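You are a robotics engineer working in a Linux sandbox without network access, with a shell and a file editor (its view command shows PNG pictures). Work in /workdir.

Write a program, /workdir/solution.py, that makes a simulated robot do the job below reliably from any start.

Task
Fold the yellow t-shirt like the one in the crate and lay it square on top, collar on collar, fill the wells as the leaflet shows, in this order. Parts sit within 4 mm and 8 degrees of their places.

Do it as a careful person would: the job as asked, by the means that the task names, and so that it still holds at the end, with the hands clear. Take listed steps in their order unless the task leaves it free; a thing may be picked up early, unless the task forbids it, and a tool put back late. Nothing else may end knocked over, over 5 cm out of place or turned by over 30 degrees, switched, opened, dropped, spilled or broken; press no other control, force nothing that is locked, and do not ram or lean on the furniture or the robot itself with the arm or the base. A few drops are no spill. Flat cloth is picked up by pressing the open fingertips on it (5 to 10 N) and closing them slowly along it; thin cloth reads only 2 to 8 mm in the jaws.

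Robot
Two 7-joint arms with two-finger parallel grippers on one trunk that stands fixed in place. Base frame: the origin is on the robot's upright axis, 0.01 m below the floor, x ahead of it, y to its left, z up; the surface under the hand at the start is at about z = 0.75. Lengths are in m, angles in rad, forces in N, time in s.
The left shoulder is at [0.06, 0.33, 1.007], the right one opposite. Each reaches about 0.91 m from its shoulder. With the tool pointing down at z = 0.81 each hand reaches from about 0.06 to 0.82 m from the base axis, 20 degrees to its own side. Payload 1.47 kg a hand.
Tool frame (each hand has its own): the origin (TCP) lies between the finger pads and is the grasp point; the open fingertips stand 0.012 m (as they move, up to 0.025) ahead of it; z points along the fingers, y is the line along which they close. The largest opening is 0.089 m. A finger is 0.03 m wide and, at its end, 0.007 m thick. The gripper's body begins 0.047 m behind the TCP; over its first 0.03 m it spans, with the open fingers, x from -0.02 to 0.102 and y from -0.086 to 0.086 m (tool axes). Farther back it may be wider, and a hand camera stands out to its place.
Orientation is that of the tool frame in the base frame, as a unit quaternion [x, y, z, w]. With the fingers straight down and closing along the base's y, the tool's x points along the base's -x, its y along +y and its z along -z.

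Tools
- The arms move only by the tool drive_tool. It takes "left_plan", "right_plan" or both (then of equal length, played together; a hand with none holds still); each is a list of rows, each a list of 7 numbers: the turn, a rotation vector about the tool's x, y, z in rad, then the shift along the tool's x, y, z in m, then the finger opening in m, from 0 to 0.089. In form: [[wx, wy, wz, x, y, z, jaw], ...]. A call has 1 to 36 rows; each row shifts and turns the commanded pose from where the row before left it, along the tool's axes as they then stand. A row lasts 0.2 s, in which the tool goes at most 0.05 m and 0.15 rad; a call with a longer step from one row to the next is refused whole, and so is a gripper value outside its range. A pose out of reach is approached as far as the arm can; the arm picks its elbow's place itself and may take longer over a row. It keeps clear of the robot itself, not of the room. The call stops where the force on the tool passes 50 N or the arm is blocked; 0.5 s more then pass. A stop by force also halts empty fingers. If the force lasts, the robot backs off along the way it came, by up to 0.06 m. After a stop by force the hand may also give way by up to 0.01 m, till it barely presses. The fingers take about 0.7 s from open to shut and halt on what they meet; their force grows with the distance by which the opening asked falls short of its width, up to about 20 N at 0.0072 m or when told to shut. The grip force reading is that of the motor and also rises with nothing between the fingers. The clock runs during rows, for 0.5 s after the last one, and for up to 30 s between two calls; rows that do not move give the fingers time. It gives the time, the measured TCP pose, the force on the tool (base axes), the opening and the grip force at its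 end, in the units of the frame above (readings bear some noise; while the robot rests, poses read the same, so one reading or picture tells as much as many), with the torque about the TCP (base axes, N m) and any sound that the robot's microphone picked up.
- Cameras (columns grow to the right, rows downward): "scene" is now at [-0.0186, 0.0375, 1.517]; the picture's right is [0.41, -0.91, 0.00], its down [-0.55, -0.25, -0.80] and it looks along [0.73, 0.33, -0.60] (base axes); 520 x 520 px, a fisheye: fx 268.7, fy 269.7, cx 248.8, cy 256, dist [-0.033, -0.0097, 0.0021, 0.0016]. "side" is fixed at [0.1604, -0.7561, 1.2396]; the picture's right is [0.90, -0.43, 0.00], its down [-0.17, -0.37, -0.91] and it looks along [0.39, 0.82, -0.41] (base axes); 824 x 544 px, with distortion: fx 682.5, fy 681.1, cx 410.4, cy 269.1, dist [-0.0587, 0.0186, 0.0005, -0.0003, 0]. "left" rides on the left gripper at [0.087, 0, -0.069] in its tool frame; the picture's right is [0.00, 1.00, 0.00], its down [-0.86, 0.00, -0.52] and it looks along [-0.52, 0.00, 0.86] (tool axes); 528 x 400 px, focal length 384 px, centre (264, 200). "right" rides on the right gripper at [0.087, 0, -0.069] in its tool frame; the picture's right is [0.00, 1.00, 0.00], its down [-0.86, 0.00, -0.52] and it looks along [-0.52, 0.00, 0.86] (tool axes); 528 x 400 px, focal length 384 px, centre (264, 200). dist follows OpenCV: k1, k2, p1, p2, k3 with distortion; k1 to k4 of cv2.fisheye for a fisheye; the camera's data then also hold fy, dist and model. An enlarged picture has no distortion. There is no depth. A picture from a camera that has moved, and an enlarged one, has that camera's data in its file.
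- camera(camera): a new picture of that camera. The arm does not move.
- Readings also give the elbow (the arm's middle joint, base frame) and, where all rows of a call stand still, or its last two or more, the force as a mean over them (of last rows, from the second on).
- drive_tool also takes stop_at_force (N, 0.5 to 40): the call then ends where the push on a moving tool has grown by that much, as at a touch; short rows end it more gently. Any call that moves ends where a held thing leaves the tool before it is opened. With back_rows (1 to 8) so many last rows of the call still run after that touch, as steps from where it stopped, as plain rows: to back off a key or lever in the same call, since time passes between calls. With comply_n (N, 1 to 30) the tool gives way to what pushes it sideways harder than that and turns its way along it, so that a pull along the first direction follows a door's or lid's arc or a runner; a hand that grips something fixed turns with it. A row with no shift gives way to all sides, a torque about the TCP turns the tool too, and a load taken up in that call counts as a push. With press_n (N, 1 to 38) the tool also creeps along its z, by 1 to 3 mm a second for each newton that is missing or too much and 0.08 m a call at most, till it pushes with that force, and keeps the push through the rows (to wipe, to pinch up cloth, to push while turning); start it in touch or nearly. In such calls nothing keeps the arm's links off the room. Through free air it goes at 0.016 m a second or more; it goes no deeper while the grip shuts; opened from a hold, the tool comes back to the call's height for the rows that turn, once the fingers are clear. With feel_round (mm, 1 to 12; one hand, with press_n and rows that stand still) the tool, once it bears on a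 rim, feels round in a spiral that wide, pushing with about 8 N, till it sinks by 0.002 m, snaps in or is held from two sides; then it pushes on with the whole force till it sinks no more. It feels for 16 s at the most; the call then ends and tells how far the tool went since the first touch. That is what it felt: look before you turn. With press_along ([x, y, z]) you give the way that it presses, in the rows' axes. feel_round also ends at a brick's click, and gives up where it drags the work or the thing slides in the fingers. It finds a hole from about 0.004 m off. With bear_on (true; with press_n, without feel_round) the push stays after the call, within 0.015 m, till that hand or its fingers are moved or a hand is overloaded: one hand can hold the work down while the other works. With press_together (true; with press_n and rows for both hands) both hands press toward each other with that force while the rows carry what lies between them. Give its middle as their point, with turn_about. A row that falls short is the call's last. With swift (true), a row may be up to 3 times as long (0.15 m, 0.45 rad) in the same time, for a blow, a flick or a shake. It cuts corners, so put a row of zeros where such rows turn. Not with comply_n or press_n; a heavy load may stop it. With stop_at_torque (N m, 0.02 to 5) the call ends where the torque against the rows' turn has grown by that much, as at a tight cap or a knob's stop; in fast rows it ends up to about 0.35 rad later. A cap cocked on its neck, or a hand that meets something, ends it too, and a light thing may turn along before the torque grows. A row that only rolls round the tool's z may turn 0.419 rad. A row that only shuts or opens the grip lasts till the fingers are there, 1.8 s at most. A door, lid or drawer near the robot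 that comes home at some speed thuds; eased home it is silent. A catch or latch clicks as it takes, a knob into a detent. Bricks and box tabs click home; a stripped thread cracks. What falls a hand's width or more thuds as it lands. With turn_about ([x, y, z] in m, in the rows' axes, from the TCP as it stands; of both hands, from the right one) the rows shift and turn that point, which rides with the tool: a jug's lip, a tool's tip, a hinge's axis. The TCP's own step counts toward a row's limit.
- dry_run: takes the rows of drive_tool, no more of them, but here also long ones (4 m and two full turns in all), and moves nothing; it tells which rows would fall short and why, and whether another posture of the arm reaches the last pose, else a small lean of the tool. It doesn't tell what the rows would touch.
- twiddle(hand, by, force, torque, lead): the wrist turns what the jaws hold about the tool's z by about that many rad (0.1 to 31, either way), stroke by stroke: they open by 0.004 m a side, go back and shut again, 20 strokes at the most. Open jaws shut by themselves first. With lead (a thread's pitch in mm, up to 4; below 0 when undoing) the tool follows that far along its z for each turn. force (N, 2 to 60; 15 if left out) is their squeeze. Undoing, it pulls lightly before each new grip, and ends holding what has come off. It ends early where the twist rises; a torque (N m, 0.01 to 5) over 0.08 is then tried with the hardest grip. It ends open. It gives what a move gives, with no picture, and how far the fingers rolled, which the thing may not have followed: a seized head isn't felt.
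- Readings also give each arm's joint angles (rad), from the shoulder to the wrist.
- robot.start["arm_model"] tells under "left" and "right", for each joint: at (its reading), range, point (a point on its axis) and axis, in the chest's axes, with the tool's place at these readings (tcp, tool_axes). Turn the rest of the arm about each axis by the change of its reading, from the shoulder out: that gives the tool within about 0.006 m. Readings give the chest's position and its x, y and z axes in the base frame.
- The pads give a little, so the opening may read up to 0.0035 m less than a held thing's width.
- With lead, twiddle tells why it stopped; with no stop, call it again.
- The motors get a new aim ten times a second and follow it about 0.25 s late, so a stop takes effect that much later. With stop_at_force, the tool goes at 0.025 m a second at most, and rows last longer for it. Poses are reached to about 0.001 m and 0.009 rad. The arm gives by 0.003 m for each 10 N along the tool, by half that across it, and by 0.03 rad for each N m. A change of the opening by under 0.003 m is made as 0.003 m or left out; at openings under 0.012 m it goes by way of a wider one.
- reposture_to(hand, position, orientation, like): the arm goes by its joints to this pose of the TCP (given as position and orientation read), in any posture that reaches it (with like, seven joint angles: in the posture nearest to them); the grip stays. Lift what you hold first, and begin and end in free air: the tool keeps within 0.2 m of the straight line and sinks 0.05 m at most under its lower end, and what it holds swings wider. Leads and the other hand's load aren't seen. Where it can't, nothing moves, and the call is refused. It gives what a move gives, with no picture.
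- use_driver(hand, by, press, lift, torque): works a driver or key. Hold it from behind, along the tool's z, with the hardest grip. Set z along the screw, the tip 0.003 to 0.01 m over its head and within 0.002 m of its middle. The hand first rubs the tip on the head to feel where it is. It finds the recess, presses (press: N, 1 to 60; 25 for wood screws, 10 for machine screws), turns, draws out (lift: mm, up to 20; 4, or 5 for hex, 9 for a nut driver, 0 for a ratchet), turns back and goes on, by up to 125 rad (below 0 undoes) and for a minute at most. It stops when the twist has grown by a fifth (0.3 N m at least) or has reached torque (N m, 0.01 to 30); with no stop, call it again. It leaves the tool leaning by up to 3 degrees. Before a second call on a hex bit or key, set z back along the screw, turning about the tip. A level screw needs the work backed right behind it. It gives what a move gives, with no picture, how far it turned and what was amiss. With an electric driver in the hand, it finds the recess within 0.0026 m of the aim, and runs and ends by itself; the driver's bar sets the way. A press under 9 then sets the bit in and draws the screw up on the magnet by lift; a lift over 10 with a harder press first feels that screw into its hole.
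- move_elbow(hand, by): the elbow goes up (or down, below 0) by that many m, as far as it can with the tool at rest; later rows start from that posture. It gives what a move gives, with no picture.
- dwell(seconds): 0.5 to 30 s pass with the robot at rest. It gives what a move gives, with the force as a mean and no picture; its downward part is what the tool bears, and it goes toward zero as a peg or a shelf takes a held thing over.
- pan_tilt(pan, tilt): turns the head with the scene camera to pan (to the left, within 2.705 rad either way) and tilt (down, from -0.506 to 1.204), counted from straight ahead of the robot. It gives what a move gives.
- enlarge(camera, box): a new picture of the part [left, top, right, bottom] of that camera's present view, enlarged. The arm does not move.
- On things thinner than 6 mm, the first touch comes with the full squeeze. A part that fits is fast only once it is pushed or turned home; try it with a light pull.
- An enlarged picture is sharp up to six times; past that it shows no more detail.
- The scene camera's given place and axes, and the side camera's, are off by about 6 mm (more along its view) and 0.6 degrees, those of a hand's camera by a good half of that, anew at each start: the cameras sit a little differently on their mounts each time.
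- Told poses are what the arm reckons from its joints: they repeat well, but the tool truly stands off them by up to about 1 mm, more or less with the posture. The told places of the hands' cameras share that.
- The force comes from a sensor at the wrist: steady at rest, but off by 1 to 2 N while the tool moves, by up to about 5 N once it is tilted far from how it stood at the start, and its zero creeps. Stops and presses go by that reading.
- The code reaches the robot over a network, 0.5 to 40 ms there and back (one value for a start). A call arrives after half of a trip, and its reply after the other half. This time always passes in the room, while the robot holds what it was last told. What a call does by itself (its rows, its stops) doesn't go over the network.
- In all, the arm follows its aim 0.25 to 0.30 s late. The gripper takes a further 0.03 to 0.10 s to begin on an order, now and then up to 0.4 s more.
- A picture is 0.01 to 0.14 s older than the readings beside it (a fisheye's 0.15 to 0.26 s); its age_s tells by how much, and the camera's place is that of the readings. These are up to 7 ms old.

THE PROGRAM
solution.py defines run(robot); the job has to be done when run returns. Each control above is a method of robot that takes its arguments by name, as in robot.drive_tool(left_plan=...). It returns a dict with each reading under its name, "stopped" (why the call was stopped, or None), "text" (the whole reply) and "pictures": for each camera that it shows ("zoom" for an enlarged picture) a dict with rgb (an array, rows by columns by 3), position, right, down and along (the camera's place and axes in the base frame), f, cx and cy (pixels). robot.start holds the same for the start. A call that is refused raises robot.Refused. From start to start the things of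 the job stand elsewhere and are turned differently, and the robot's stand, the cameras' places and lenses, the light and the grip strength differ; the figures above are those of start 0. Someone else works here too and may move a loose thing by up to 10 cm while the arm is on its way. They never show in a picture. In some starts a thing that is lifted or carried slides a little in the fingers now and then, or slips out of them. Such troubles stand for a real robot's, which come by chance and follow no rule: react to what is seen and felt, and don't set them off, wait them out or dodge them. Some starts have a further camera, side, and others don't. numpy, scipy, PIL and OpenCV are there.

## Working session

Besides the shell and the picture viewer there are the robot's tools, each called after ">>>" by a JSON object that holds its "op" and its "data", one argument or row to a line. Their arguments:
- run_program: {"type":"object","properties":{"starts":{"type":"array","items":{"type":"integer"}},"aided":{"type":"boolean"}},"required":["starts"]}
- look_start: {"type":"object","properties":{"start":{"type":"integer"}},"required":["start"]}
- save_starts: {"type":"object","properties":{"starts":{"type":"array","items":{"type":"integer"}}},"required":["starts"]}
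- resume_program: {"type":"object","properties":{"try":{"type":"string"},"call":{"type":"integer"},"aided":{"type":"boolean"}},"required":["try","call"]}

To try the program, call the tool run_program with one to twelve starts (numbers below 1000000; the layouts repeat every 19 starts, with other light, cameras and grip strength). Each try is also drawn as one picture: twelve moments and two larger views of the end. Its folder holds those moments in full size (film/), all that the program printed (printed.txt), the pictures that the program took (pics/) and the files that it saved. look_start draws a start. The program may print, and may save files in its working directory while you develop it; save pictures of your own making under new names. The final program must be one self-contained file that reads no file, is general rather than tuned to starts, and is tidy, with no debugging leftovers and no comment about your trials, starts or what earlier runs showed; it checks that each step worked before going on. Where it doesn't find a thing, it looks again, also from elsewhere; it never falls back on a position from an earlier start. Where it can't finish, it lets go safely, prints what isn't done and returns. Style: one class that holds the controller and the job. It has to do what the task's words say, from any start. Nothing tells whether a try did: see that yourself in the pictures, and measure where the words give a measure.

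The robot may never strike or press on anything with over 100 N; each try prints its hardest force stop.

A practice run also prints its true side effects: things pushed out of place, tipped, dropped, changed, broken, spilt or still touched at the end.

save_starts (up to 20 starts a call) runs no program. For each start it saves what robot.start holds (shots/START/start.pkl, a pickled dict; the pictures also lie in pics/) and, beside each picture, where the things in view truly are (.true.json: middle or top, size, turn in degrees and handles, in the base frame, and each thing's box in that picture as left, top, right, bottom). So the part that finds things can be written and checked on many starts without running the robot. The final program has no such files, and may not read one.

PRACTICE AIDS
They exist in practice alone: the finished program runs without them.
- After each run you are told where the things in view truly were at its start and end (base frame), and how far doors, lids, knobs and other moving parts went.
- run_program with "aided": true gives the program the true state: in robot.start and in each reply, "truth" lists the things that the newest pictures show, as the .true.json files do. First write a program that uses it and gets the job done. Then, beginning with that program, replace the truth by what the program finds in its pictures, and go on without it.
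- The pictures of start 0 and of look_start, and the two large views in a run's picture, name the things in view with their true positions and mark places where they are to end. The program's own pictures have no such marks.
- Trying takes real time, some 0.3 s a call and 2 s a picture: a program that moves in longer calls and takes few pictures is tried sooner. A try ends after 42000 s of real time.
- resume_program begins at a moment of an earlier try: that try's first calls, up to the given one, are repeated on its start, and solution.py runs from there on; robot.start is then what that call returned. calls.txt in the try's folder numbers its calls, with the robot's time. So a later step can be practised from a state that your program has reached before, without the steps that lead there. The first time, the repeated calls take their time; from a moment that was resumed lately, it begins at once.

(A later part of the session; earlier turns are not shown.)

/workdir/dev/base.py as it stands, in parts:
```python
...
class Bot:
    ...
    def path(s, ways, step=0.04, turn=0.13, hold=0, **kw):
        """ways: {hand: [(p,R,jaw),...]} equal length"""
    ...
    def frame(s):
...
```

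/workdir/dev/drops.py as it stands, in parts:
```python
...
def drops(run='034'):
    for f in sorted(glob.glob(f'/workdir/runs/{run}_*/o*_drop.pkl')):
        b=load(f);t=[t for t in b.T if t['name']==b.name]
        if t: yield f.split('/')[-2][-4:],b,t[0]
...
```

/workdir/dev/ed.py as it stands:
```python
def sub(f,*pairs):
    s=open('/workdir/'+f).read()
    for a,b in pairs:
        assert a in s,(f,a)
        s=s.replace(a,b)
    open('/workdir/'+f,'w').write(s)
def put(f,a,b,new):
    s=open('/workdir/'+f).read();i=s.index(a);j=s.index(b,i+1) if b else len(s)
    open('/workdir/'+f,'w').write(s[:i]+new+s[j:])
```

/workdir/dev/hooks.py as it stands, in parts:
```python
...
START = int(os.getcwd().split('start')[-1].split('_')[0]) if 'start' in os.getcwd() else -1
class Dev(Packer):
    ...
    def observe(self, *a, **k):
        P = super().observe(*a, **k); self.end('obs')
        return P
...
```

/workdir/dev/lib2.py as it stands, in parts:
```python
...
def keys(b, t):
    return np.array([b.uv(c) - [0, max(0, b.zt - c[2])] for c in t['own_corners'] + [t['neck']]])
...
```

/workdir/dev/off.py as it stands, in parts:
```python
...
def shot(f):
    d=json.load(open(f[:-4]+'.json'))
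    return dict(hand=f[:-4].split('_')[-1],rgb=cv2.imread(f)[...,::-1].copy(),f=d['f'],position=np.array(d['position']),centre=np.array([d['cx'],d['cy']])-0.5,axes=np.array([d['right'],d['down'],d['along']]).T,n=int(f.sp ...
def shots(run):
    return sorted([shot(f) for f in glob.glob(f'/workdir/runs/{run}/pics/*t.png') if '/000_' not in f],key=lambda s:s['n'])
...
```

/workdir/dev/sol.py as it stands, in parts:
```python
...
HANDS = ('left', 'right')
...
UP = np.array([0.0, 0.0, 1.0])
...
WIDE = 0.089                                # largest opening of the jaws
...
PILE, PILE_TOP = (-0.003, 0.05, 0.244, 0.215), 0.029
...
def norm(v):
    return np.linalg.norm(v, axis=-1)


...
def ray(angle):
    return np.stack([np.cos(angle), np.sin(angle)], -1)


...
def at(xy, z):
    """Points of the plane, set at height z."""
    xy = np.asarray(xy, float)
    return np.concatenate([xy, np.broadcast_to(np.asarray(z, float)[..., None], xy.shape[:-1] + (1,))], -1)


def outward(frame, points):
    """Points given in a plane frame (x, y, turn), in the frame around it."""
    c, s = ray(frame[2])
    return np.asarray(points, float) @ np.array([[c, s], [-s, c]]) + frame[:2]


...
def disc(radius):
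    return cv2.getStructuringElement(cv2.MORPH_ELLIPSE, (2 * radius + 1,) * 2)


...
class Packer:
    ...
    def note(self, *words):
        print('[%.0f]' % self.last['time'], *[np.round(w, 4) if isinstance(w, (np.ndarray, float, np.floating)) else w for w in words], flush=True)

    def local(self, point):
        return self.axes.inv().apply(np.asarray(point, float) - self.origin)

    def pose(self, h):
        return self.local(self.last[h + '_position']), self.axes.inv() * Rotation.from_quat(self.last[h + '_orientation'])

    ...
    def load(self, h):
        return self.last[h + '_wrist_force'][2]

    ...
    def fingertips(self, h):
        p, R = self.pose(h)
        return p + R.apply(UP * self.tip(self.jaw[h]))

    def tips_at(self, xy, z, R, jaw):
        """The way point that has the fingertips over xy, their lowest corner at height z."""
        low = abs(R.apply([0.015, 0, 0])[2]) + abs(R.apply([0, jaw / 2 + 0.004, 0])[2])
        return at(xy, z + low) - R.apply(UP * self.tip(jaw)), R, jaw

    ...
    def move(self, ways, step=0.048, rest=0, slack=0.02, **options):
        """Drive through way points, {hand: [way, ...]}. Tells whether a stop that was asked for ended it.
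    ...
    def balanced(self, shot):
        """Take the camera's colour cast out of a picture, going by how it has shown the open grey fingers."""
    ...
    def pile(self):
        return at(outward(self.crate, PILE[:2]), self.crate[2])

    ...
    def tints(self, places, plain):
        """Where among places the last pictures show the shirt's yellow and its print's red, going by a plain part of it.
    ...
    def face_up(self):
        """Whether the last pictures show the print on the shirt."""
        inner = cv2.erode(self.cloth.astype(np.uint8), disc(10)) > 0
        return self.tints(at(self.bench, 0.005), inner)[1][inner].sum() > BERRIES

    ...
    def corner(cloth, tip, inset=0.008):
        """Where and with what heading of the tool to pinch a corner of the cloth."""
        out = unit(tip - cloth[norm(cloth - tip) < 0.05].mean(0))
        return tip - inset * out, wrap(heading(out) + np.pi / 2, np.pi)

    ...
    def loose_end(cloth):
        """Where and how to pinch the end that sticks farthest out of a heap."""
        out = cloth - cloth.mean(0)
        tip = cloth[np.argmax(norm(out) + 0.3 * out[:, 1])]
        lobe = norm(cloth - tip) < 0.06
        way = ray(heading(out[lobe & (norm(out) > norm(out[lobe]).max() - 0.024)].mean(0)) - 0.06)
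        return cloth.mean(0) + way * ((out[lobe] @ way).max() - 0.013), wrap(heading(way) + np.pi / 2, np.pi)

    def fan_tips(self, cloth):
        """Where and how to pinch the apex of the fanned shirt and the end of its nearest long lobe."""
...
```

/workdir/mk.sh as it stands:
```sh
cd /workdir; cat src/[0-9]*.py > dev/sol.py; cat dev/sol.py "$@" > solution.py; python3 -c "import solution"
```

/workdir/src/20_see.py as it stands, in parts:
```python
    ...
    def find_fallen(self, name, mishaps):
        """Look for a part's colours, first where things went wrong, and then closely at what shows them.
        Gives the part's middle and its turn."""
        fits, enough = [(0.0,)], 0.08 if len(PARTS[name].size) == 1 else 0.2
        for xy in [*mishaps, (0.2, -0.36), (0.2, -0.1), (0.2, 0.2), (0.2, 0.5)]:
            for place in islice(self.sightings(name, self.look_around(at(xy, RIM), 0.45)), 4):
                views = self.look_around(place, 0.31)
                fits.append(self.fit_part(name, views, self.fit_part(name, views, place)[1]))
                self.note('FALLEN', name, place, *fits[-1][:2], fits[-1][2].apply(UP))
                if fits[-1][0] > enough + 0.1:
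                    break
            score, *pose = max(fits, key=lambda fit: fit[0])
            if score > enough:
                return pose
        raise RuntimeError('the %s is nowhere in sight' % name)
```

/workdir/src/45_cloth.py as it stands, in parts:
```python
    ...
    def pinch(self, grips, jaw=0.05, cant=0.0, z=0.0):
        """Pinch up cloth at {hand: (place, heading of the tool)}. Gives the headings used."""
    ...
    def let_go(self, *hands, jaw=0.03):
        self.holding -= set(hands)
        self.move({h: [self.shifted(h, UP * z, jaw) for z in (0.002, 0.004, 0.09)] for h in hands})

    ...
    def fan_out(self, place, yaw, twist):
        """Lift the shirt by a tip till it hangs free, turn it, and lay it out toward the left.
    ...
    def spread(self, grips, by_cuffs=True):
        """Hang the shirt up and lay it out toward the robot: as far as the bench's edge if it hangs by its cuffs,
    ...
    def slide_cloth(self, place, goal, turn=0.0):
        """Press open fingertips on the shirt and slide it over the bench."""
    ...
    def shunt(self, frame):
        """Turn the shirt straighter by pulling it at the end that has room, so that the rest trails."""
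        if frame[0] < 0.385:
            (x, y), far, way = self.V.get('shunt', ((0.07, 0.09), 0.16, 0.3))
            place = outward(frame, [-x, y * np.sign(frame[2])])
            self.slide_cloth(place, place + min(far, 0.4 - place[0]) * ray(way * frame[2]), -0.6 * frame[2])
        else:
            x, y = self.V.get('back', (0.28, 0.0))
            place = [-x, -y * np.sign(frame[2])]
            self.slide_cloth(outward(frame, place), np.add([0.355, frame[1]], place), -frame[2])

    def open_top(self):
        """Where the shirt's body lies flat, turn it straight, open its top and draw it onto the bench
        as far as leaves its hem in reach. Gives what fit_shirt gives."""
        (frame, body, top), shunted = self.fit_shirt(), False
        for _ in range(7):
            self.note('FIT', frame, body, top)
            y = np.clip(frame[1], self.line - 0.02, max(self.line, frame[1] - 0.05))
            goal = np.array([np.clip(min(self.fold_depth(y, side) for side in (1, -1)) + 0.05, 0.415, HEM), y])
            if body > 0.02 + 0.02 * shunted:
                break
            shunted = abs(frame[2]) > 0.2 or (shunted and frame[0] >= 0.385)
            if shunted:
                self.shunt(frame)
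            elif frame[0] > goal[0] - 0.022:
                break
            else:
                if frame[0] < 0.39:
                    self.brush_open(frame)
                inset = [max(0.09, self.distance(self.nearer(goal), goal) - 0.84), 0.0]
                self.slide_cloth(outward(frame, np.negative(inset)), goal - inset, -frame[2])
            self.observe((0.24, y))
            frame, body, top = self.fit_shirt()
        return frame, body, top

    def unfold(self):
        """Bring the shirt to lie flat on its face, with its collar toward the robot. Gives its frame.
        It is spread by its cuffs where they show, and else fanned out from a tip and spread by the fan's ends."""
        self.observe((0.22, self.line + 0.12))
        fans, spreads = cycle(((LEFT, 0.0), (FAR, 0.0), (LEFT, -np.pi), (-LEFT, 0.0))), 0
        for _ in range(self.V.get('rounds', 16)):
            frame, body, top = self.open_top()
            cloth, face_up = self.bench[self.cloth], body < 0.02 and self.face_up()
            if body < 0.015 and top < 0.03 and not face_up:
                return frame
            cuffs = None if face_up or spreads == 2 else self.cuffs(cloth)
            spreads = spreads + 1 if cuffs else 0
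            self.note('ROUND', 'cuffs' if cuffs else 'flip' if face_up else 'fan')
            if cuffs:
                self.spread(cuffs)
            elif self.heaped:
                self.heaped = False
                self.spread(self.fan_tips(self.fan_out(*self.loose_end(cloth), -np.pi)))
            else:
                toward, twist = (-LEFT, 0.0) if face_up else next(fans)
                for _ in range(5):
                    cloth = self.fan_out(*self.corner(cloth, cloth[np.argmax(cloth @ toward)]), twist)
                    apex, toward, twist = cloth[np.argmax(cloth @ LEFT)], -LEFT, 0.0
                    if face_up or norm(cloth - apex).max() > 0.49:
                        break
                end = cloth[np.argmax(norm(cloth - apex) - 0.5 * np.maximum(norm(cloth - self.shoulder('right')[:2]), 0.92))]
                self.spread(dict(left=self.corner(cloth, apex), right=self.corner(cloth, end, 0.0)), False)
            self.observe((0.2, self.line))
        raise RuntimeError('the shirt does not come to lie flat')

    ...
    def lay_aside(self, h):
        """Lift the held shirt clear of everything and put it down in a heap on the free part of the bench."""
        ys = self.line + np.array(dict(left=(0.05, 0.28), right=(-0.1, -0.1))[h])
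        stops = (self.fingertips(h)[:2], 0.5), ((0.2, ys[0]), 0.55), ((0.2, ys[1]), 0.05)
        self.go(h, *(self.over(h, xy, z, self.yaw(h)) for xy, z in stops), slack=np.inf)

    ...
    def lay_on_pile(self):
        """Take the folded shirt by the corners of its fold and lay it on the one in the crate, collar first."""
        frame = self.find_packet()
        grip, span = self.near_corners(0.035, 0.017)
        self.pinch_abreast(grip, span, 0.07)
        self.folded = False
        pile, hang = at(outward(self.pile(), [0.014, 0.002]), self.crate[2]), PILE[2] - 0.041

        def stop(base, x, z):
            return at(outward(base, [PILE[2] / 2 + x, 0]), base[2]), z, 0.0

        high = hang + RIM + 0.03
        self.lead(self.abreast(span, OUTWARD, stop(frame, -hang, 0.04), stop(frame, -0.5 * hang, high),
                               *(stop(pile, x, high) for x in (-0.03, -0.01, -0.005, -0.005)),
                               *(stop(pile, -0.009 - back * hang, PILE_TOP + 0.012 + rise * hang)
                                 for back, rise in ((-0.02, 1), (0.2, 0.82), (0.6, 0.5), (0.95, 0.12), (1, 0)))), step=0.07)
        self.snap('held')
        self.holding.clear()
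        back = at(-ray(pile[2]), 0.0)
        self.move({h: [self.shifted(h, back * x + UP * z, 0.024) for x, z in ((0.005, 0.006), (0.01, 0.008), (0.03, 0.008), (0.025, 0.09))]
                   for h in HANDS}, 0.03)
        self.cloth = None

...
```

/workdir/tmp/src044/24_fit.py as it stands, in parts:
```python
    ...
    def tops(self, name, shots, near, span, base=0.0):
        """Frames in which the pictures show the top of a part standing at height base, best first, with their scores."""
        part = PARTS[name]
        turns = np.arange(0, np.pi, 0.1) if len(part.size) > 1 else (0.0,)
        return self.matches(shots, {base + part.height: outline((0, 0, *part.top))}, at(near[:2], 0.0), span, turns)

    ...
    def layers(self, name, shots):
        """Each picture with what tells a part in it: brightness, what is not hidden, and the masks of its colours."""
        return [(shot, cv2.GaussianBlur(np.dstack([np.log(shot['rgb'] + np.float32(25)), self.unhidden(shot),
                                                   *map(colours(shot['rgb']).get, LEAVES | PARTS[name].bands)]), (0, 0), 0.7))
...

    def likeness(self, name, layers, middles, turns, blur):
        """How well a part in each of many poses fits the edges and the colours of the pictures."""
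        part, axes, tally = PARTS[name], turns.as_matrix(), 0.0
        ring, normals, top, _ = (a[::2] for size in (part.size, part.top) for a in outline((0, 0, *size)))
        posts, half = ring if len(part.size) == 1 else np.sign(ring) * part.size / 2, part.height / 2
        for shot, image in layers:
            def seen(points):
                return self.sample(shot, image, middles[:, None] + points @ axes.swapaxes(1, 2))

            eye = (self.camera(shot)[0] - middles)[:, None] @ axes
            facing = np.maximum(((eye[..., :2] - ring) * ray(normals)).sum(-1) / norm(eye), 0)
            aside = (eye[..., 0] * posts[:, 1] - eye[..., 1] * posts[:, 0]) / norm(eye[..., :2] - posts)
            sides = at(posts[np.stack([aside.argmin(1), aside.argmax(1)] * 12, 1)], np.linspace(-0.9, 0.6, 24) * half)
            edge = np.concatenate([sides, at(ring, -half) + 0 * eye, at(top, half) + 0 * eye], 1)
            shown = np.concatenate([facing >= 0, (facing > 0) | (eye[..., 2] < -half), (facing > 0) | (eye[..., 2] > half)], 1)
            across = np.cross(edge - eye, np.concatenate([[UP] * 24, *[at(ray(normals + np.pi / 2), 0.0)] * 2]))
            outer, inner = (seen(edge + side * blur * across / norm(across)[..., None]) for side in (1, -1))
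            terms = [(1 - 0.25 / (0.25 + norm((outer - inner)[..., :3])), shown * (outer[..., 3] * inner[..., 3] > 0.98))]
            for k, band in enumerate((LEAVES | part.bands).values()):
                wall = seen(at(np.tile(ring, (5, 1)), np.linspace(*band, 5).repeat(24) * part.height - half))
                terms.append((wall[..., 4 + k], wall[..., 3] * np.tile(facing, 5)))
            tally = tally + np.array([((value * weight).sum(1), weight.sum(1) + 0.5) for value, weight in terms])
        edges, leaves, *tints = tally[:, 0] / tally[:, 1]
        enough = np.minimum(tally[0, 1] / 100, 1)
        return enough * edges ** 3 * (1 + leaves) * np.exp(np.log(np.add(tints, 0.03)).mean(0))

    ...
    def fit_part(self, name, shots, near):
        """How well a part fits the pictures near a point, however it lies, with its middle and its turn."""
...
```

View /workdir/tmp/a.png

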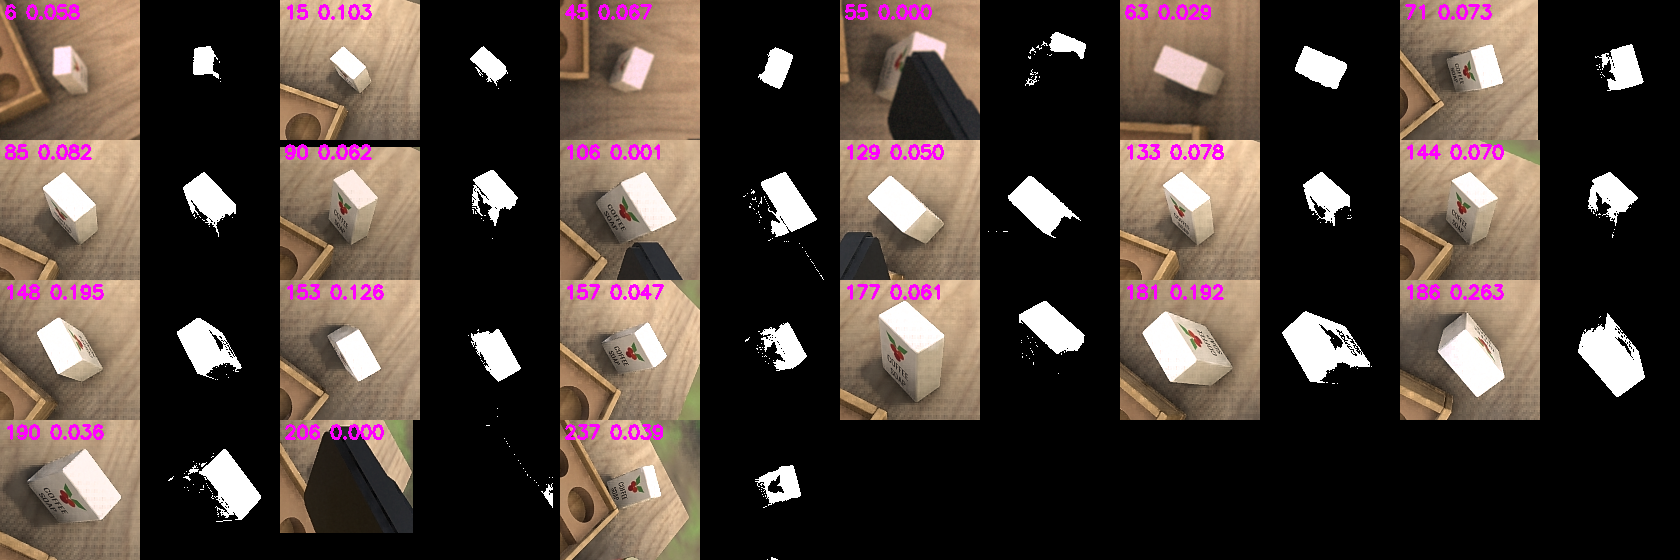

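```bash
cd /workdir && cat dev/drops.py; ls dev tmp | tr '\n' ' '
```

```text
import sys;sys.path.insert(0,'/workdir/dev')
from cm import *
def drops(run='034'):
    for f in sorted(glob.glob(f'/workdir/runs/{run}_*/o*_drop.pkl')):
        b=load(f);t=[t for t in b.T if t['name']==b.name]
        if t: yield f.split('/')[-2][-4:],b,t[0]
def crop(b,s,c,im=None,r=0.075,n=150):
    u=b.project(s,c);k=s['f']*r/norm(b.camera(s)[0]-c)
    M=np.array([[n/2/k,0,n/2-u[0]*n/2/k],[0,n/2/k,n/2-u[1]*n/2/k]])
    return cv2.warpAffine(s['rgb'] if im is None else im,M,(n,n),flags=cv2.INTER_AREA)
if __name__=='__main__':
    ims=[];lab=[]
    for s,b,t in sorted(drops(),key=lambda d:d[1].name):
        ims+=[crop(b,b.shots[k],b.local(t['centre'])) for k in (0,3)];lab+=[s,t.get('tilt')]
    show(ims,10,1,lab)
dev: __pycache__ base.py cam.py cm.py d1.py d2.py d3.py d4.py d5.py d6.py d7.py d8.py drops.py e1.py e10.py e11.py e12.py e13.py e2.py e3.py e4.py e5.py e6.py e7.py e8.py e9.py ed.py end.py fan.py geo.py half.py hm.py hooks.py keys.py lay.py lib2.py lib3.py mont.py off.py ol.py pairs.py pick.py plan.py seq.py show.py sol.py stands.py stock.py strip.py sum.sh sun.py sun2.py tail.py trio.py truth.py w.sh  tmp: S.pkl a.png b.png e.py h.py h2.py o.txt o1.txt r.py src043 src044 stands.pkl sun.pkl t.py v.py w.py 
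```

```bash
cd /workdir && cat dev/stock.py; cat > tmp/t.py <<'E'
import sys;sys.path.insert(0,'/workdir/dev')
from drops import *
N='soap carton'
print('drops',end=' ')
for s,b,t in drops():
    if b.name==N:
        b.jaw={h:WIDE for h in HANDS};b.greys={h:[] for h in HANDS};[b.balanced(x) for x in b.shots];S=[b.balanced(x) for x in b.shots]
        c=b.local(t['centre']);sc,m,R=b.fit_part(N,S[:4],c+0.005);print(s,'%.2f'%sc,int(1000*norm(m-c)),int(np.degrees(np.arccos(R.apply(UP)[2])))-t['tilt'],end=' | ')
d='/workdir/runs/045_start5052';b=load(d+'/o01_obs.pkl');S={s['n']:s for s in pickle.load(open('/workdir/tmp/S.pkl','rb'))}
print()
for ns,p in (((162,165,170,173),(0.52,-0.267,0.027)),((177,181,186,190),(0.14,-0.43,0.04)),((195,198,202,206),(0.52,-0.27,0.03)),((209,214,217,221),(0.52,-0.27,0.03))):
    print(b.fit_part(N,[S[n] for n in ns],np.array(p))[:2])
def st(b,shots,near,span):
    frames, scores = map(np.array, zip(*islice(b.tops(N, shots, near, span), 12)))
    scores *= b.likeness(N, b.layers(N, shots), at(frames[:, :2], 0.035), Rotation.from_rotvec(frames[:, 2:] * UP), 0.003)
    return frames,scores
for ns,near,span in (((85,90,93,97),(0.16,-0.15),(0.2,0.45)),((102,106,111,114),(0.38,-0.28),(0.2,0.39)),((118,121,124),(0.2,0.4),(0.2,0.4))):
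    f,s=st(b,[S[n] for n in ns],near,span);print(f[s.argmax()],np.sort(s)[::-1][:3])
for d in sorted(glob.glob('/workdir/runs/04[35]_*')):
    if not os.path.exists(d+'/o02_obs.pkl'): continue
    b=load(d+'/o01_obs.pkl');F=sorted(glob.glob(d+'/pics/*t.png'),key=lambda f:int(f.split('/')[-1].split('_')[0]))[2:40];T=[shot(f) for f in F]
    i=max(i for i,s in enumerate(T[:28]) if norm(s['position']-b.shots[1]['position'])<0.003);b.jaw={h:0 for h in HANDS}
    f,s=st(b,[b.balanced(x) for x in T[i+1:i+5]],(0.16,-0.15),(0.2,0.45));print(d[-4:],round(s.max(),3),round(s[norm(f[:,:2]-f[s.argmax(),:2])>0.03].max(),3),end=' | ')
E
python tmp/t.py; cat > tmp/e.py <<'E'
import sys;sys.path.insert(0,'/workdir/dev')
from ed import *
sub('src/24_fit.py',("""            tally = tally + np.array(""","""            if len(part.size) > 1:      # a carton's ends have the colour of its sides
                end = seen(at(0.6 * top, half) * np.where(UP, np.sign(eye), 1))
                terms[-1] = np.concatenate([terms[-1], (end[..., -1], end[..., 3] * abs(eye[..., 2]) / norm(eye))], -1)
            tally = tally + np.array("""))
E
python tmp/e.py; echo; echo NEW; python tmp/t.py
```

```text
import sys,time;sys.path.insert(0,'/workdir/dev')
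from cm import *
def stock(d):
    b=load(sorted(glob.glob(d+'/o*.pkl'))[0]) if glob.glob(d+'/o*.pkl') else None
    if b is None: return
    b.jaw={h:WIDE for h in HANDS};b.greys={h:[] for h in HANDS};S=[b.balanced(s) for s in shots(d.split('/')[-1])[:26]]
    def aim(s):
        e,A=b.camera(s);return (e-A[:,2]*e[2]/A[2,2])[:2]
    i=min(range(12,len(S)-3),key=lambda i:norm(aim(S[i])-[0.1,-0.45])+0.001*i)
    return b,S[i:i+4]
if __name__=='__main__':
  for d in sorted(glob.glob('/workdir/runs/'+sys.argv[1])):
    r=stock(d)
    if not r: continue
    b,S=r;o=[]
    for name in PARTS:
        b.find_standing(name,S,[0.16,-0.15],(0.2,0.45));F,V=b.dbg;ok=norm(F[:,:2]-b.parts[name][:2])<0.015
        o.append('%s %3.0f (%2.0f)'%(name[0],1000*V[ok].max(initial=0),1000*V[~ok].max()))
    print(d[-4:],' | '.join(o),flush=True)
drops 1000 0.49 1 3 | 1002 0.60 0 -1 | 1005 0.43 2 0 | 1012 0.51 1 -1 | 1014 0.44 2 2 | 1017 0.40 1 2 | 
(np.float64(0.08909190930786529), array([ 0.5223, -0.2674,  0.0247]))
(np.float64(0.09865520429814222), array([ 0.1403, -0.4285,  0.0356]))
(np.float64(0.10051679800978805), array([ 0.5212, -0.268 ,  0.0257]))
(np.float64(0.09808770073384919), array([ 0.5223, -0.2672,  0.0235]))
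[ 0.14   -0.4304  2.7429] [0.0482 0.0052 0.0051]
[ 0.5552 -0.0157  0.1429] [0.0054 0.0012 0.0009]
[0.008  0.1192 2.2571] [0.0057 0.0047 0.0021]
rt42 0.199 0.005 | 5003 0.271 0.001 | 5066 0.213 0.013 | 5073 0.21 0.005 | 5074 0.281 0.014 | rt61 0.295 0.002 | rt80 0.258 0.004 | 1127 0.325 0.001 | t118 0.148 0.001 | 1200 0.256 0.006 | 1253 0.267 0.006 | rt42 0.207 0.005 | 5061 0.2 0.005 | rt99 0.241 0.003 | 
NEW
drops 1000 0.52 1 2 | 1002 0.60 0 -1 | 1005 0.43 1 0 | 1012 0.51 2 -2 | 1014 0.48 1 3 | 1017 0.42 1 2 | 
(np.float64(0.0824890446398573), array([ 0.523 , -0.2668,  0.0272]))
(np.float64(0.22056710938597257), array([ 0.1403, -0.429 ,  0.0344]))
(np.float64(0.0938728406795367), array([ 0.5203, -0.2677,  0.0273]))
(np.float64(0.09143490760889446), array([ 0.5224, -0.2664,  0.0233]))
[ 0.14   -0.4304  2.7429] [0.1239 0.0039 0.0034]
[ 0.5552 -0.0157  0.1429] [0.0078 0.001  0.0009]
[0.008  0.1192 2.2571] [0.0029 0.0028 0.0009]
rt42 0.354 0.007 | 5003 0.355 0.001 | 5066 0.261 0.02 | 5073 0.26 0.004 | 5074 0.344 0.009 | rt61 0.413 0.004 | rt80 0.363 0.003 | 1127 0.395 0.001 | t118 0.243 0.001 | 1200 0.301 0.007 | 1253 0.309 0.01 | rt42 0.364 0.007 | 5061 0.254 0.008 | rt99 0.342 0.002 | 
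```

```bash
cd /workdir && cat > tmp/e.py <<'E'
import sys;sys.path.insert(0,'/workdir/dev')
from ed import *
C='src/45_cloth.py'
sub('src/20_see.py',("== 1 else 0.2\n","== 1 else 0.15\n"))
put(C,"        if frame[0] < 0.385:\n            (x, y), far","    def open_top",'''        if frame[0] < 0.385:
            place = outward(frame, [-0.07, 0.12 * np.sign(frame[2])])
            self.slide_cloth(place, place + min(0.15, 0.38 - place[0]) * ray(0.7 * frame[2]), -0.6 * frame[2])
        else:
            self.slide_cloth(outward(frame, [-0.28, 0]), np.array([0.078, frame[1]]), -frame[2])

''')
put(C,"        back = at(-ray(pile[2]), 0.0)","        self.cloth = None",'''        self.move({h: [self.tips_at(self.fingertips(h)[:2] - back * ray(pile[2]), PILE_TOP + z, self.pose(h)[1], 0.045)
                       for back, z in self.V.get('off', ((0.006, 0.015), (0.012, 0.018), (0.014, 0.024), (0.02, 0.05), (0.02, 0.1)))] for h in HANDS}, 0.03)
''')
sub(C,("[0.014, 0.002]","[0.011, 0.003]"))
E
python tmp/e.py; sh mk.sh; cat > tmp/w.py <<'E'
import sys,glob,re;sys.path.insert(0,'/workdir/dev')
from cm import *
for d in sorted(glob.glob('/workdir/runs/03[58]_*')+glob.glob('/workdir/runs/04[35]_*')):
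    n=0;st=False
    for l in open(d+'/log.txt'):
        if ' pinch {' in l: st=True
        if 'TRUE obs' in l:
            if st: break
            n+=1
    F=sorted(glob.glob(d+'/o*_obs.pkl'))
    if st and n<len(F):
        b=load(F[n]);inner = cv2.erode(b.cloth.astype(np.uint8), disc(10)) > 0
        print(d[-4:],b.tints(at(b.bench, 0.005), inner)[1][inner].sum(),int(1000*norm(b.fan_tips(b.bench[b.cloth])['right'][0]-b.keys[2,:2])),end=' | ')
E
python tmp/w.py; python dev/pick.py 1400 0,2,5,7,8,9,10,11,12,14,15,17
```

```text
1034 0 9 | 1036 0 14 | 1037 0 18 | 1071 0 9 | 1127 0 5 | 1134 0 22 | 1135 0 5 | 1136 0 11 | 1140 0 10 | 1141 0 14 | 1149 0 25 | 1161 0 10 | 1190 0 39 | 1200 0 22 | 1206 0 7 | 1210 0 6 | 1223 0 17 | 1251 486 49 | 1252 0 8 | 1253 0 33 | 1297 0 46 | 1303 0 9 | 1340 0 26 | rt42 0 12 | 5003 0 10 | 5066 0 14 | 5073 0 10 | 5074 0 75 | 5075 0 6 | rt61 0 22 | rt80 0 8 | rt99 0 8 | 1127 0 8 | t118 0 13 | 1200 0 6 | 1251 0 34 | 1253 0 9 | 1343 593 164 | rt42 0 11 | 5003 0 13 | 5061 380 39 | rt80 0 7 | rt99 0 5 | [1596, 1465, 1430, 1527, 1528, 1529, 1530, 1531, 1532, 1401, 1402, 1499]
```

```bash
cd /workdir && cat > tmp/e.py <<'E'
import sys;sys.path.insert(0,'/workdir/dev')
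from ed import *
sub('src/45_cloth.py',("""                self.spread(self.fan_tips(self.fan_out(*self.loose_end(cloth), -np.pi)))
""","""                cloth = self.fan_out(*self.loose_end(cloth), -np.pi)
                self.spread(self.fan_tips(cloth), by_cuffs=not self.face_up())
"""),("self.corner(cloth, end, 0.0)), False)","self.corner(cloth, end, 0.0)), by_cuffs=False)"))
E
python tmp/e.py
cat > dev/d8.py <<'E'

class D8(Dev):
    def pack_shirt(self):
        if self.V.pop('crumple', None):
            cloth = self.observe((0.22, self.line + 0.12)); self.heaped = False
            self.pinch(dict(left=(cloth.mean(0) + 0.05 * ray(START * 1.0), 0.0)), 0.06, z=0.02)
            self.lay_aside('left'); self.let_go('left')
        super().pack_shirt()
def run(robot):
    b = D8(robot)
    b.V = dict(rounds=7, tries=2, crumple=START in (1596, 1465, 1430, 1529, 1499))
    if START % 2: b.V['off'] = ((0.006, 0.015), (0.012, 0.018), (0.02, 0.02), (0.04, 0.024), (0.035, 0.1))
    b.note(b.V)
    b.run()
E
sh mk.sh dev/hooks.py dev/d8.py dev/tail.py
```

```text
(no output)
```

>>> {"op": "run_program", "data": {
  "starts": [1596,1465,1430,1527,1528,1529,1530,1531,1532,1401,1402,1499],
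  "aided": true
}}

```text
start 1596: the program ran to its end; ended at 1242 s after 865 calls; force stops 0; side effects: none; picture: runs/046_start1596/film.png
truly, at the start (base frame, m): yellow t-shirt middle [0.575, 0.616, 0.776], its own corners (two of the hem, then the upper outer ends) [[0.525, 0.583, 0.755], [0.542, 0.634, 0.751], [0.591, 0.585, 0.751], [0.545, 0.759, 0.757]], the middle of its top edge [0.606, 0.661, 0.751], 21% lying open; coffee tin middle [0.452, -0.128, 0.797], turned -78.0 degrees; honey jar middle [0.466, 0.191, 0.782], turned 127.0 degrees; nut tin middle [0.476, -0.235, 0.778], turned -69.0 degrees; soap carton middle [0.588, -0.36, 0.785], turned -87.0 degrees; folded yellow t-shirt middle [0.669, 0.007, 0.768], turned -85.0 degrees
truly, at the end (base frame, m): yellow t-shirt middle [0.664, -0.002, 0.791], its own corners (two of the hem, then the upper outer ends) [[0.788, 0.037, 0.787], [0.761, -0.015, 0.793], [0.719, 0.051, 0.794], [0.647, -0.05, 0.8]], the middle of its top edge [0.773, 0.004, 0.786], 25% lying open; coffee tin middle [0.582, -0.182, 0.805], turned -77.0 degrees; honey jar middle [0.653, -0.175, 0.79], turned 97.0 degrees; nut tin middle [0.726, -0.168, 0.786], turned -24.0 degrees; soap carton middle [0.797, -0.161, 0.793], turned 5.0 degrees

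start 1465: the program ran to its end; ended at 1147 s after 780 calls; force stops 0; side effects: none; picture: runs/046_start1465/film.png
truly, at the start (base frame, m): yellow t-shirt middle [0.602, 0.454, 0.764], its own corners (two of the hem, then the upper outer ends) [[0.548, 0.428, 0.743], [0.572, 0.476, 0.739], [0.614, 0.421, 0.739], [0.592, 0.599, 0.745]], the middle of its top edge [0.64, 0.494, 0.739], 20% lying open; coffee tin middle [0.542, -0.254, 0.785], turned 74.0 degrees; honey jar middle [0.542, 0.045, 0.77], turned -117.0 degrees; nut tin middle [0.546, -0.369, 0.766], turned -167.0 degrees; soap carton middle [0.532, -0.102, 0.773], turned -70.0 degrees
truly, at the end (base frame, m): yellow t-shirt middle [0.709, -0.123, 0.777], its own corners (two of the hem, then the upper outer ends) [[0.82, -0.066, 0.775], [0.768, -0.155, 0.775], [0.735, -0.098, 0.771], [0.753, -0.153, 0.779]], the middle of its top edge [0.822, -0.135, 0.774], 30% lying open; coffee tin middle [0.629, -0.304, 0.793], turned 75.0 degrees; honey jar middle [0.7, -0.301, 0.778], turned -146.0 degrees; nut tin middle [0.772, -0.299, 0.774], turned -152.0 degrees; soap carton middle [0.845, -0.296, 0.781], turned 2.0 degrees

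start 1430: the program ran to its end; ended at 1211 s after 778 calls; force stops 0; side effects: none; picture: runs/046_start1430/film.png
truly, at the start (base frame, m): yellow t-shirt middle [0.538, 0.395, 0.77], its own corners (two of the hem, then the upper outer ends) [[0.483, 0.374, 0.749], [0.511, 0.419, 0.745], [0.547, 0.361, 0.744], [0.542, 0.541, 0.75]], the middle of its top edge [0.58, 0.431, 0.745], 21% lying open; coffee tin middle [0.506, -0.328, 0.791], turned 65.0 degrees; honey jar middle [0.484, -0.128, 0.776], turned -164.0 degrees; nut tin middle [0.595, -0.529, 0.771], turned 84.0 degrees; soap carton middle [0.477, -0.244, 0.778], turned -68.0 degrees; gift crate middle [0.713, -0.282, 0.761], turned -87.0 degrees; folded yellow t-shirt middle [0.708, -0.233, 0.762], turned -88.0 degrees
truly, at the end (base frame, m): yellow t-shirt middle [0.511, 0.261, 0.753], its own corners (two of the hem, then the upper outer ends) [[0.471, -0.04, 0.758], [0.653, 0.166, 0.753], [0.507, 0.401, 0.785], [0.664, 0.23, 0.748]], the middle of its top edge [0.474, 0.442, 0.745], 45% lying open; coffee tin middle [0.506, -0.328, 0.791], turned 65.0 degrees; honey jar middle [0.485, -0.415, 0.776], turned 106.0 degrees; nut tin middle [0.595, -0.529, 0.771], turned 84.0 degrees; soap carton middle [0.477, -0.244, 0.778], turned -68.0 degrees

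start 1527: the program ran to its end; ended at 756 s after 512 calls; force stops 0; side effects: none; picture: runs/046_start1527/film.png
truly, at the start (base frame, m): yellow t-shirt middle [0.672, 0.414, 0.766], its own corners (two of the hem, then the upper outer ends) [[0.614, 0.402, 0.745], [0.648, 0.443, 0.741], [0.676, 0.38, 0.74], [0.697, 0.558, 0.746]], the middle of its top edge [0.718, 0.445, 0.741], 20% lying open; coffee tin middle [0.489, -0.328, 0.787], turned -93.0 degrees; honey jar middle [0.54, 0.057, 0.772], turned 136.0 degrees; nut tin middle [0.514, -0.475, 0.767], turned -77.0 degrees; soap carton middle [0.506, -0.25, 0.774], turned 104.0 degrees; folded yellow t-shirt middle [0.714, -0.161, 0.758], turned -88.0 degrees
truly, at the end (base frame, m): yellow t-shirt middle [0.709, -0.168, 0.782], its own corners (two of the hem, then the upper outer ends) [[0.817, -0.152, 0.782], [0.823, -0.18, 0.794], [0.765, -0.12, 0.778], [0.706, -0.225, 0.792]], the middle of its top edge [0.812, -0.172, 0.796], 26% lying open; coffee tin middle [0.616, -0.345, 0.795], turned -108.0 degrees; honey jar middle [0.689, -0.342, 0.78], turned 106.0 degrees; nut tin middle [0.761, -0.339, 0.775], turned -62.0 degrees; soap carton middle [0.833, -0.336, 0.782], turned -177.0 degrees

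start 1528: the program ran to its end; ended at 738 s after 501 calls; force stops 0; side effects: none; picture: runs/046_start1528/film.png
truly, at the start (base frame, m): yellow t-shirt middle [0.677, 0.432, 0.761], its own corners (two of the hem, then the upper outer ends) [[0.619, 0.421, 0.74], [0.654, 0.462, 0.736], [0.68, 0.398, 0.736], [0.706, 0.576, 0.742]], the middle of its top edge [0.724, 0.462, 0.736], 20% lying open; coffee tin middle [0.507, -0.034, 0.782], turned 165.0 degrees; honey jar middle [0.474, -0.312, 0.767], turned 176.0 degrees; nut tin middle [0.489, -0.451, 0.763], turned 61.0 degrees; soap carton middle [0.504, -0.11, 0.77], turned -134.0 degrees; gift crate middle [0.706, -0.203, 0.753], turned -91.0 degrees; folded yellow t-shirt middle [0.704, -0.153, 0.753], turned -92.0 degrees
truly, at the end (base frame, m): yellow t-shirt middle [0.698, -0.156, 0.776], its own corners (two of the hem, then the upper outer ends) [[0.803, -0.15, 0.784], [0.768, -0.189, 0.772], [0.729, -0.127, 0.768], [0.706, -0.191, 0.772]], the middle of its top edge [0.807, -0.149, 0.789], 27% lying open; coffee tin middle [0.595, -0.33, 0.79], turned 136.0 degrees; honey jar middle [0.668, -0.333, 0.775], turned 128.0 degrees; nut tin middle [0.739, -0.334, 0.771], turned 77.0 degrees; soap carton middle [0.812, -0.336, 0.778], turned 179.0 degrees

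start 1529: the program ran to its end; ended at 1162 s after 745 calls; force stops 0; side effects: none; picture: runs/046_start1529/film.png
truly, at the start (base frame, m): yellow t-shirt middle [0.637, 0.626, 0.775], its own corners (two of the hem, then the upper outer ends) [[0.583, 0.601, 0.754], [0.608, 0.649, 0.75], [0.648, 0.593, 0.75], [0.632, 0.772, 0.756]], the middle of its top edge [0.676, 0.665, 0.75], 21% lying open; coffee tin middle [0.424, -0.133, 0.796], turned 98.0 degrees; honey jar middle [0.449, 0.153, 0.781], turned 46.0 degrees; nut tin middle [0.531, -0.368, 0.777], turned -81.0 degrees; soap carton middle [0.481, 0.053, 0.784], turned 53.0 degrees; gift crate middle [0.679, -0.071, 0.767], turned -93.0 degrees; folded yellow t-shirt middle [0.679, -0.022, 0.767], turned -93.0 degrees
truly, at the end (base frame, m): yellow t-shirt middle [0.67, -0.028, 0.788], its own corners (two of the hem, then the upper outer ends) [[0.762, 0.014, 0.786], [0.783, -0.121, 0.786], [0.712, -0.016, 0.782], [0.698, -0.073, 0.786]], the middle of its top edge [0.784, -0.033, 0.785], 29% lying open; coffee tin middle [0.562, -0.197, 0.804], turned 82.0 degrees; honey jar middle [0.634, -0.201, 0.789], turned -1.0 degrees; nut tin middle [0.705, -0.206, 0.785], turned -68.0 degrees; soap carton middle [0.779, -0.211, 0.792], turned -3.0 degrees

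start 1530: the program ran to its end; ended at 739 s after 492 calls; force stops 0; side effects: none; picture: runs/046_start1530/film.png
truly, at the start (base frame, m): yellow t-shirt middle [0.598, 0.34, 0.775], its own corners (two of the hem, then the upper outer ends) [[0.54, 0.328, 0.754], [0.575, 0.369, 0.75], [0.601, 0.306, 0.75], [0.625, 0.484, 0.756]], the middle of its top edge [0.645, 0.37, 0.75], 20% lying open; coffee tin middle [0.541, 0.022, 0.796], turned 136.0 degrees; honey jar middle [0.464, -0.098, 0.781], turned 161.0 degrees; nut tin middle [0.53, -0.49, 0.777], turned -131.0 degrees; soap carton middle [0.524, -0.183, 0.784], turned 22.0 degrees; folded yellow t-shirt middle [0.722, -0.176, 0.767], turned -88.0 degrees; gift crate middle [0.727, -0.225, 0.767], turned -87.0 degrees
truly, at the end (base frame, m): yellow t-shirt middle [0.718, -0.17, 0.788], its own corners (two of the hem, then the upper outer ends) [[0.835, -0.102, 0.799], [0.837, -0.239, 0.787], [0.74, -0.104, 0.788], [0.75, -0.207, 0.786]], the middle of its top edge [0.83, -0.164, 0.787], 28% lying open; coffee tin middle [0.624, -0.36, 0.804], turned 105.0 degrees; honey jar middle [0.697, -0.356, 0.789], turned 147.0 degrees; nut tin middle [0.769, -0.354, 0.785], turned -116.0 degrees; soap carton middle [0.842, -0.351, 0.792], turned 3.0 degrees

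start 1531: the program ran to its end; ended at 838 s after 548 calls; force stops 0; side effects: none; picture: runs/046_start1531/film.png
truly, at the start (base frame, m): yellow t-shirt middle [0.705, 0.412, 0.762], its own corners (two of the hem, then the upper outer ends) [[0.645, 0.411, 0.741], [0.687, 0.445, 0.737], [0.702, 0.378, 0.736], [0.758, 0.549, 0.742]], the middle of its top edge [0.757, 0.433, 0.737], 20% lying open; coffee tin middle [0.44, -0.295, 0.783], turned 148.0 degrees; honey jar middle [0.51, 0.01, 0.768], turned 116.0 degrees; nut tin middle [0.447, -0.385, 0.763], turned 163.0 degrees; soap carton middle [0.498, -0.098, 0.77], turned 44.0 degrees; gift crate middle [0.703, -0.234, 0.753], turned -94.0 degrees; folded yellow t-shirt middle [0.703, -0.184, 0.754], turned -94.0 degrees
truly, at the end (base frame, m): yellow t-shirt middle [0.696, -0.175, 0.776], its own corners (two of the hem, then the upper outer ends) [[0.807, -0.149, 0.772], [0.757, -0.209, 0.775], [0.717, -0.133, 0.776], [0.71, -0.194, 0.772]], the middle of its top edge [0.816, -0.176, 0.774], 27% lying open; coffee tin middle [0.587, -0.356, 0.791], turned 133.0 degrees; honey jar middle [0.66, -0.361, 0.776], turned 55.0 degrees; nut tin middle [0.732, -0.366, 0.771], turned 164.0 degrees; soap carton middle [0.804, -0.37, 0.778], turned -3.0 degrees

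start 1532: the program ran to its end; ended at 760 s after 513 calls; force stops 0; side effects: none; picture: runs/046_start1532/film.png
truly, at the start (base frame, m): yellow t-shirt middle [0.618, 0.437, 0.768], its own corners (two of the hem, then the upper outer ends) [[0.559, 0.429, 0.747], [0.597, 0.467, 0.743], [0.619, 0.402, 0.742], [0.654, 0.578, 0.748]], the middle of its top edge [0.667, 0.464, 0.743], 20% lying open; coffee tin middle [0.539, -0.23, 0.789], turned -155.0 degrees; honey jar middle [0.549, -0.112, 0.774], turned 104.0 degrees; nut tin middle [0.532, -0.397, 0.769], turned -76.0 degrees; soap carton middle [0.554, -0.036, 0.776], turned 80.0 degrees
truly, at the end (base frame, m): yellow t-shirt middle [0.738, -0.114, 0.783], its own corners (two of the hem, then the upper outer ends) [[0.822, -0.105, 0.785], [0.808, -0.159, 0.78], [0.757, -0.075, 0.775], [0.741, -0.128, 0.778]], the middle of its top edge [0.856, -0.118, 0.778], 28% lying open; coffee tin middle [0.642, -0.288, 0.797], turned -169.0 degrees; honey jar middle [0.713, -0.287, 0.782], turned 88.0 degrees; nut tin middle [0.785, -0.288, 0.777], turned -59.0 degrees; soap carton middle [0.858, -0.286, 0.784], turned 1.0 degrees

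start 1401: the program ran to its end; ended at 735 s after 480 calls; force stops 0; side effects: none; picture: runs/046_start1401/film.png
truly, at the start (base frame, m): yellow t-shirt middle [0.624, 0.377, 0.758], its own corners (two of the hem, then the upper outer ends) [[0.581, 0.337, 0.738], [0.589, 0.39, 0.734], [0.645, 0.349, 0.733], [0.572, 0.514, 0.739]], the middle of its top edge [0.648, 0.427, 0.734], 20% lying open; coffee tin middle [0.472, -0.267, 0.779], turned 8.0 degrees; honey jar middle [0.559, 0.149, 0.764], turned 93.0 degrees; nut tin middle [0.564, -0.444, 0.76], turned 86.0 degrees; soap carton middle [0.476, -0.149, 0.767], turned 85.0 degrees; folded yellow t-shirt middle [0.709, -0.148, 0.75], turned -93.0 degrees; gift crate middle [0.71, -0.198, 0.75], turned -92.0 degrees
truly, at the end (base frame, m): yellow t-shirt middle [0.705, -0.142, 0.772], its own corners (two of the hem, then the upper outer ends) [[0.83, -0.106, 0.769], [0.784, -0.179, 0.77], [0.746, -0.124, 0.766], [0.728, -0.165, 0.776]], the middle of its top edge [0.82, -0.141, 0.768], 28% lying open; coffee tin middle [0.596, -0.323, 0.787], turned -7.0 degrees; honey jar middle [0.668, -0.326, 0.772], turned 49.0 degrees; nut tin middle [0.742, -0.33, 0.768], turned 101.0 degrees; soap carton middle [0.813, -0.332, 0.775], turned -2.0 degrees

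start 1402: the program ran to its end; ended at 753 s after 508 calls; force stops 0; side effects: none; picture: runs/046_start1402/film.png
truly, at the start (base frame, m): yellow t-shirt middle [0.639, 0.482, 0.77], its own corners (two of the hem, then the upper outer ends) [[0.589, 0.449, 0.749], [0.607, 0.5, 0.745], [0.655, 0.451, 0.745], [0.612, 0.625, 0.751]], the middle of its top edge [0.672, 0.527, 0.745], 20% lying open; coffee tin middle [0.524, -0.252, 0.791], turned -132.0 degrees; honey jar middle [0.527, -0.062, 0.776], turned 51.0 degrees; nut tin middle [0.542, -0.396, 0.772], turned 108.0 degrees; soap carton middle [0.551, -0.134, 0.779], turned -106.0 degrees; folded yellow t-shirt middle [0.741, -0.117, 0.762], turned -84.0 degrees
truly, at the end (base frame, m): yellow t-shirt middle [0.719, -0.112, 0.785], its own corners (two of the hem, then the upper outer ends) [[0.834, -0.072, 0.78], [0.795, -0.126, 0.783], [0.758, -0.064, 0.784], [0.708, -0.097, 0.781]], the middle of its top edge [0.827, -0.088, 0.786], 26% lying open; coffee tin middle [0.63, -0.306, 0.799], turned -133.0 degrees; honey jar middle [0.703, -0.298, 0.784], turned 21.0 degrees; nut tin middle [0.774, -0.291, 0.78], turned 124.0 degrees; soap carton middle [0.845, -0.282, 0.787], turned -174.0 degrees

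start 1499: the program ran to its end; ended at 1251 s after 787 calls; force stops 0; side effects: none; picture: runs/046_start1499/film.png
truly, at the start (base frame, m): yellow t-shirt middle [0.63, 0.654, 0.772], its own corners (two of the hem, then the upper outer ends) [[0.571, 0.647, 0.751], [0.609, 0.685, 0.747], [0.63, 0.619, 0.746], [0.669, 0.795, 0.752]], the middle of its top edge [0.679, 0.68, 0.747], 20% lying open; coffee tin middle [0.498, -0.072, 0.793], turned 155.0 degrees; honey jar middle [0.585, 0.289, 0.778], turned 122.0 degrees; nut tin middle [0.47, 0.091, 0.773], turned 50.0 degrees; soap carton middle [0.568, -0.242, 0.78], turned 159.0 degrees
truly, at the end (base frame, m): yellow t-shirt middle [0.686, 0.055, 0.785], its own corners (two of the hem, then the upper outer ends) [[0.784, 0.104, 0.783], [0.757, 0.024, 0.782], [0.712, 0.055, 0.779], [0.719, 0.015, 0.785]], the middle of its top edge [0.804, 0.056, 0.782], 29% lying open; coffee tin middle [0.597, -0.127, 0.801], turned 139.0 degrees; honey jar middle [0.67, -0.125, 0.786], turned 92.0 degrees; nut tin middle [0.742, -0.123, 0.781], turned -15.0 degrees; soap carton middle [0.815, -0.121, 0.788], turned -178.0 degrees
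```

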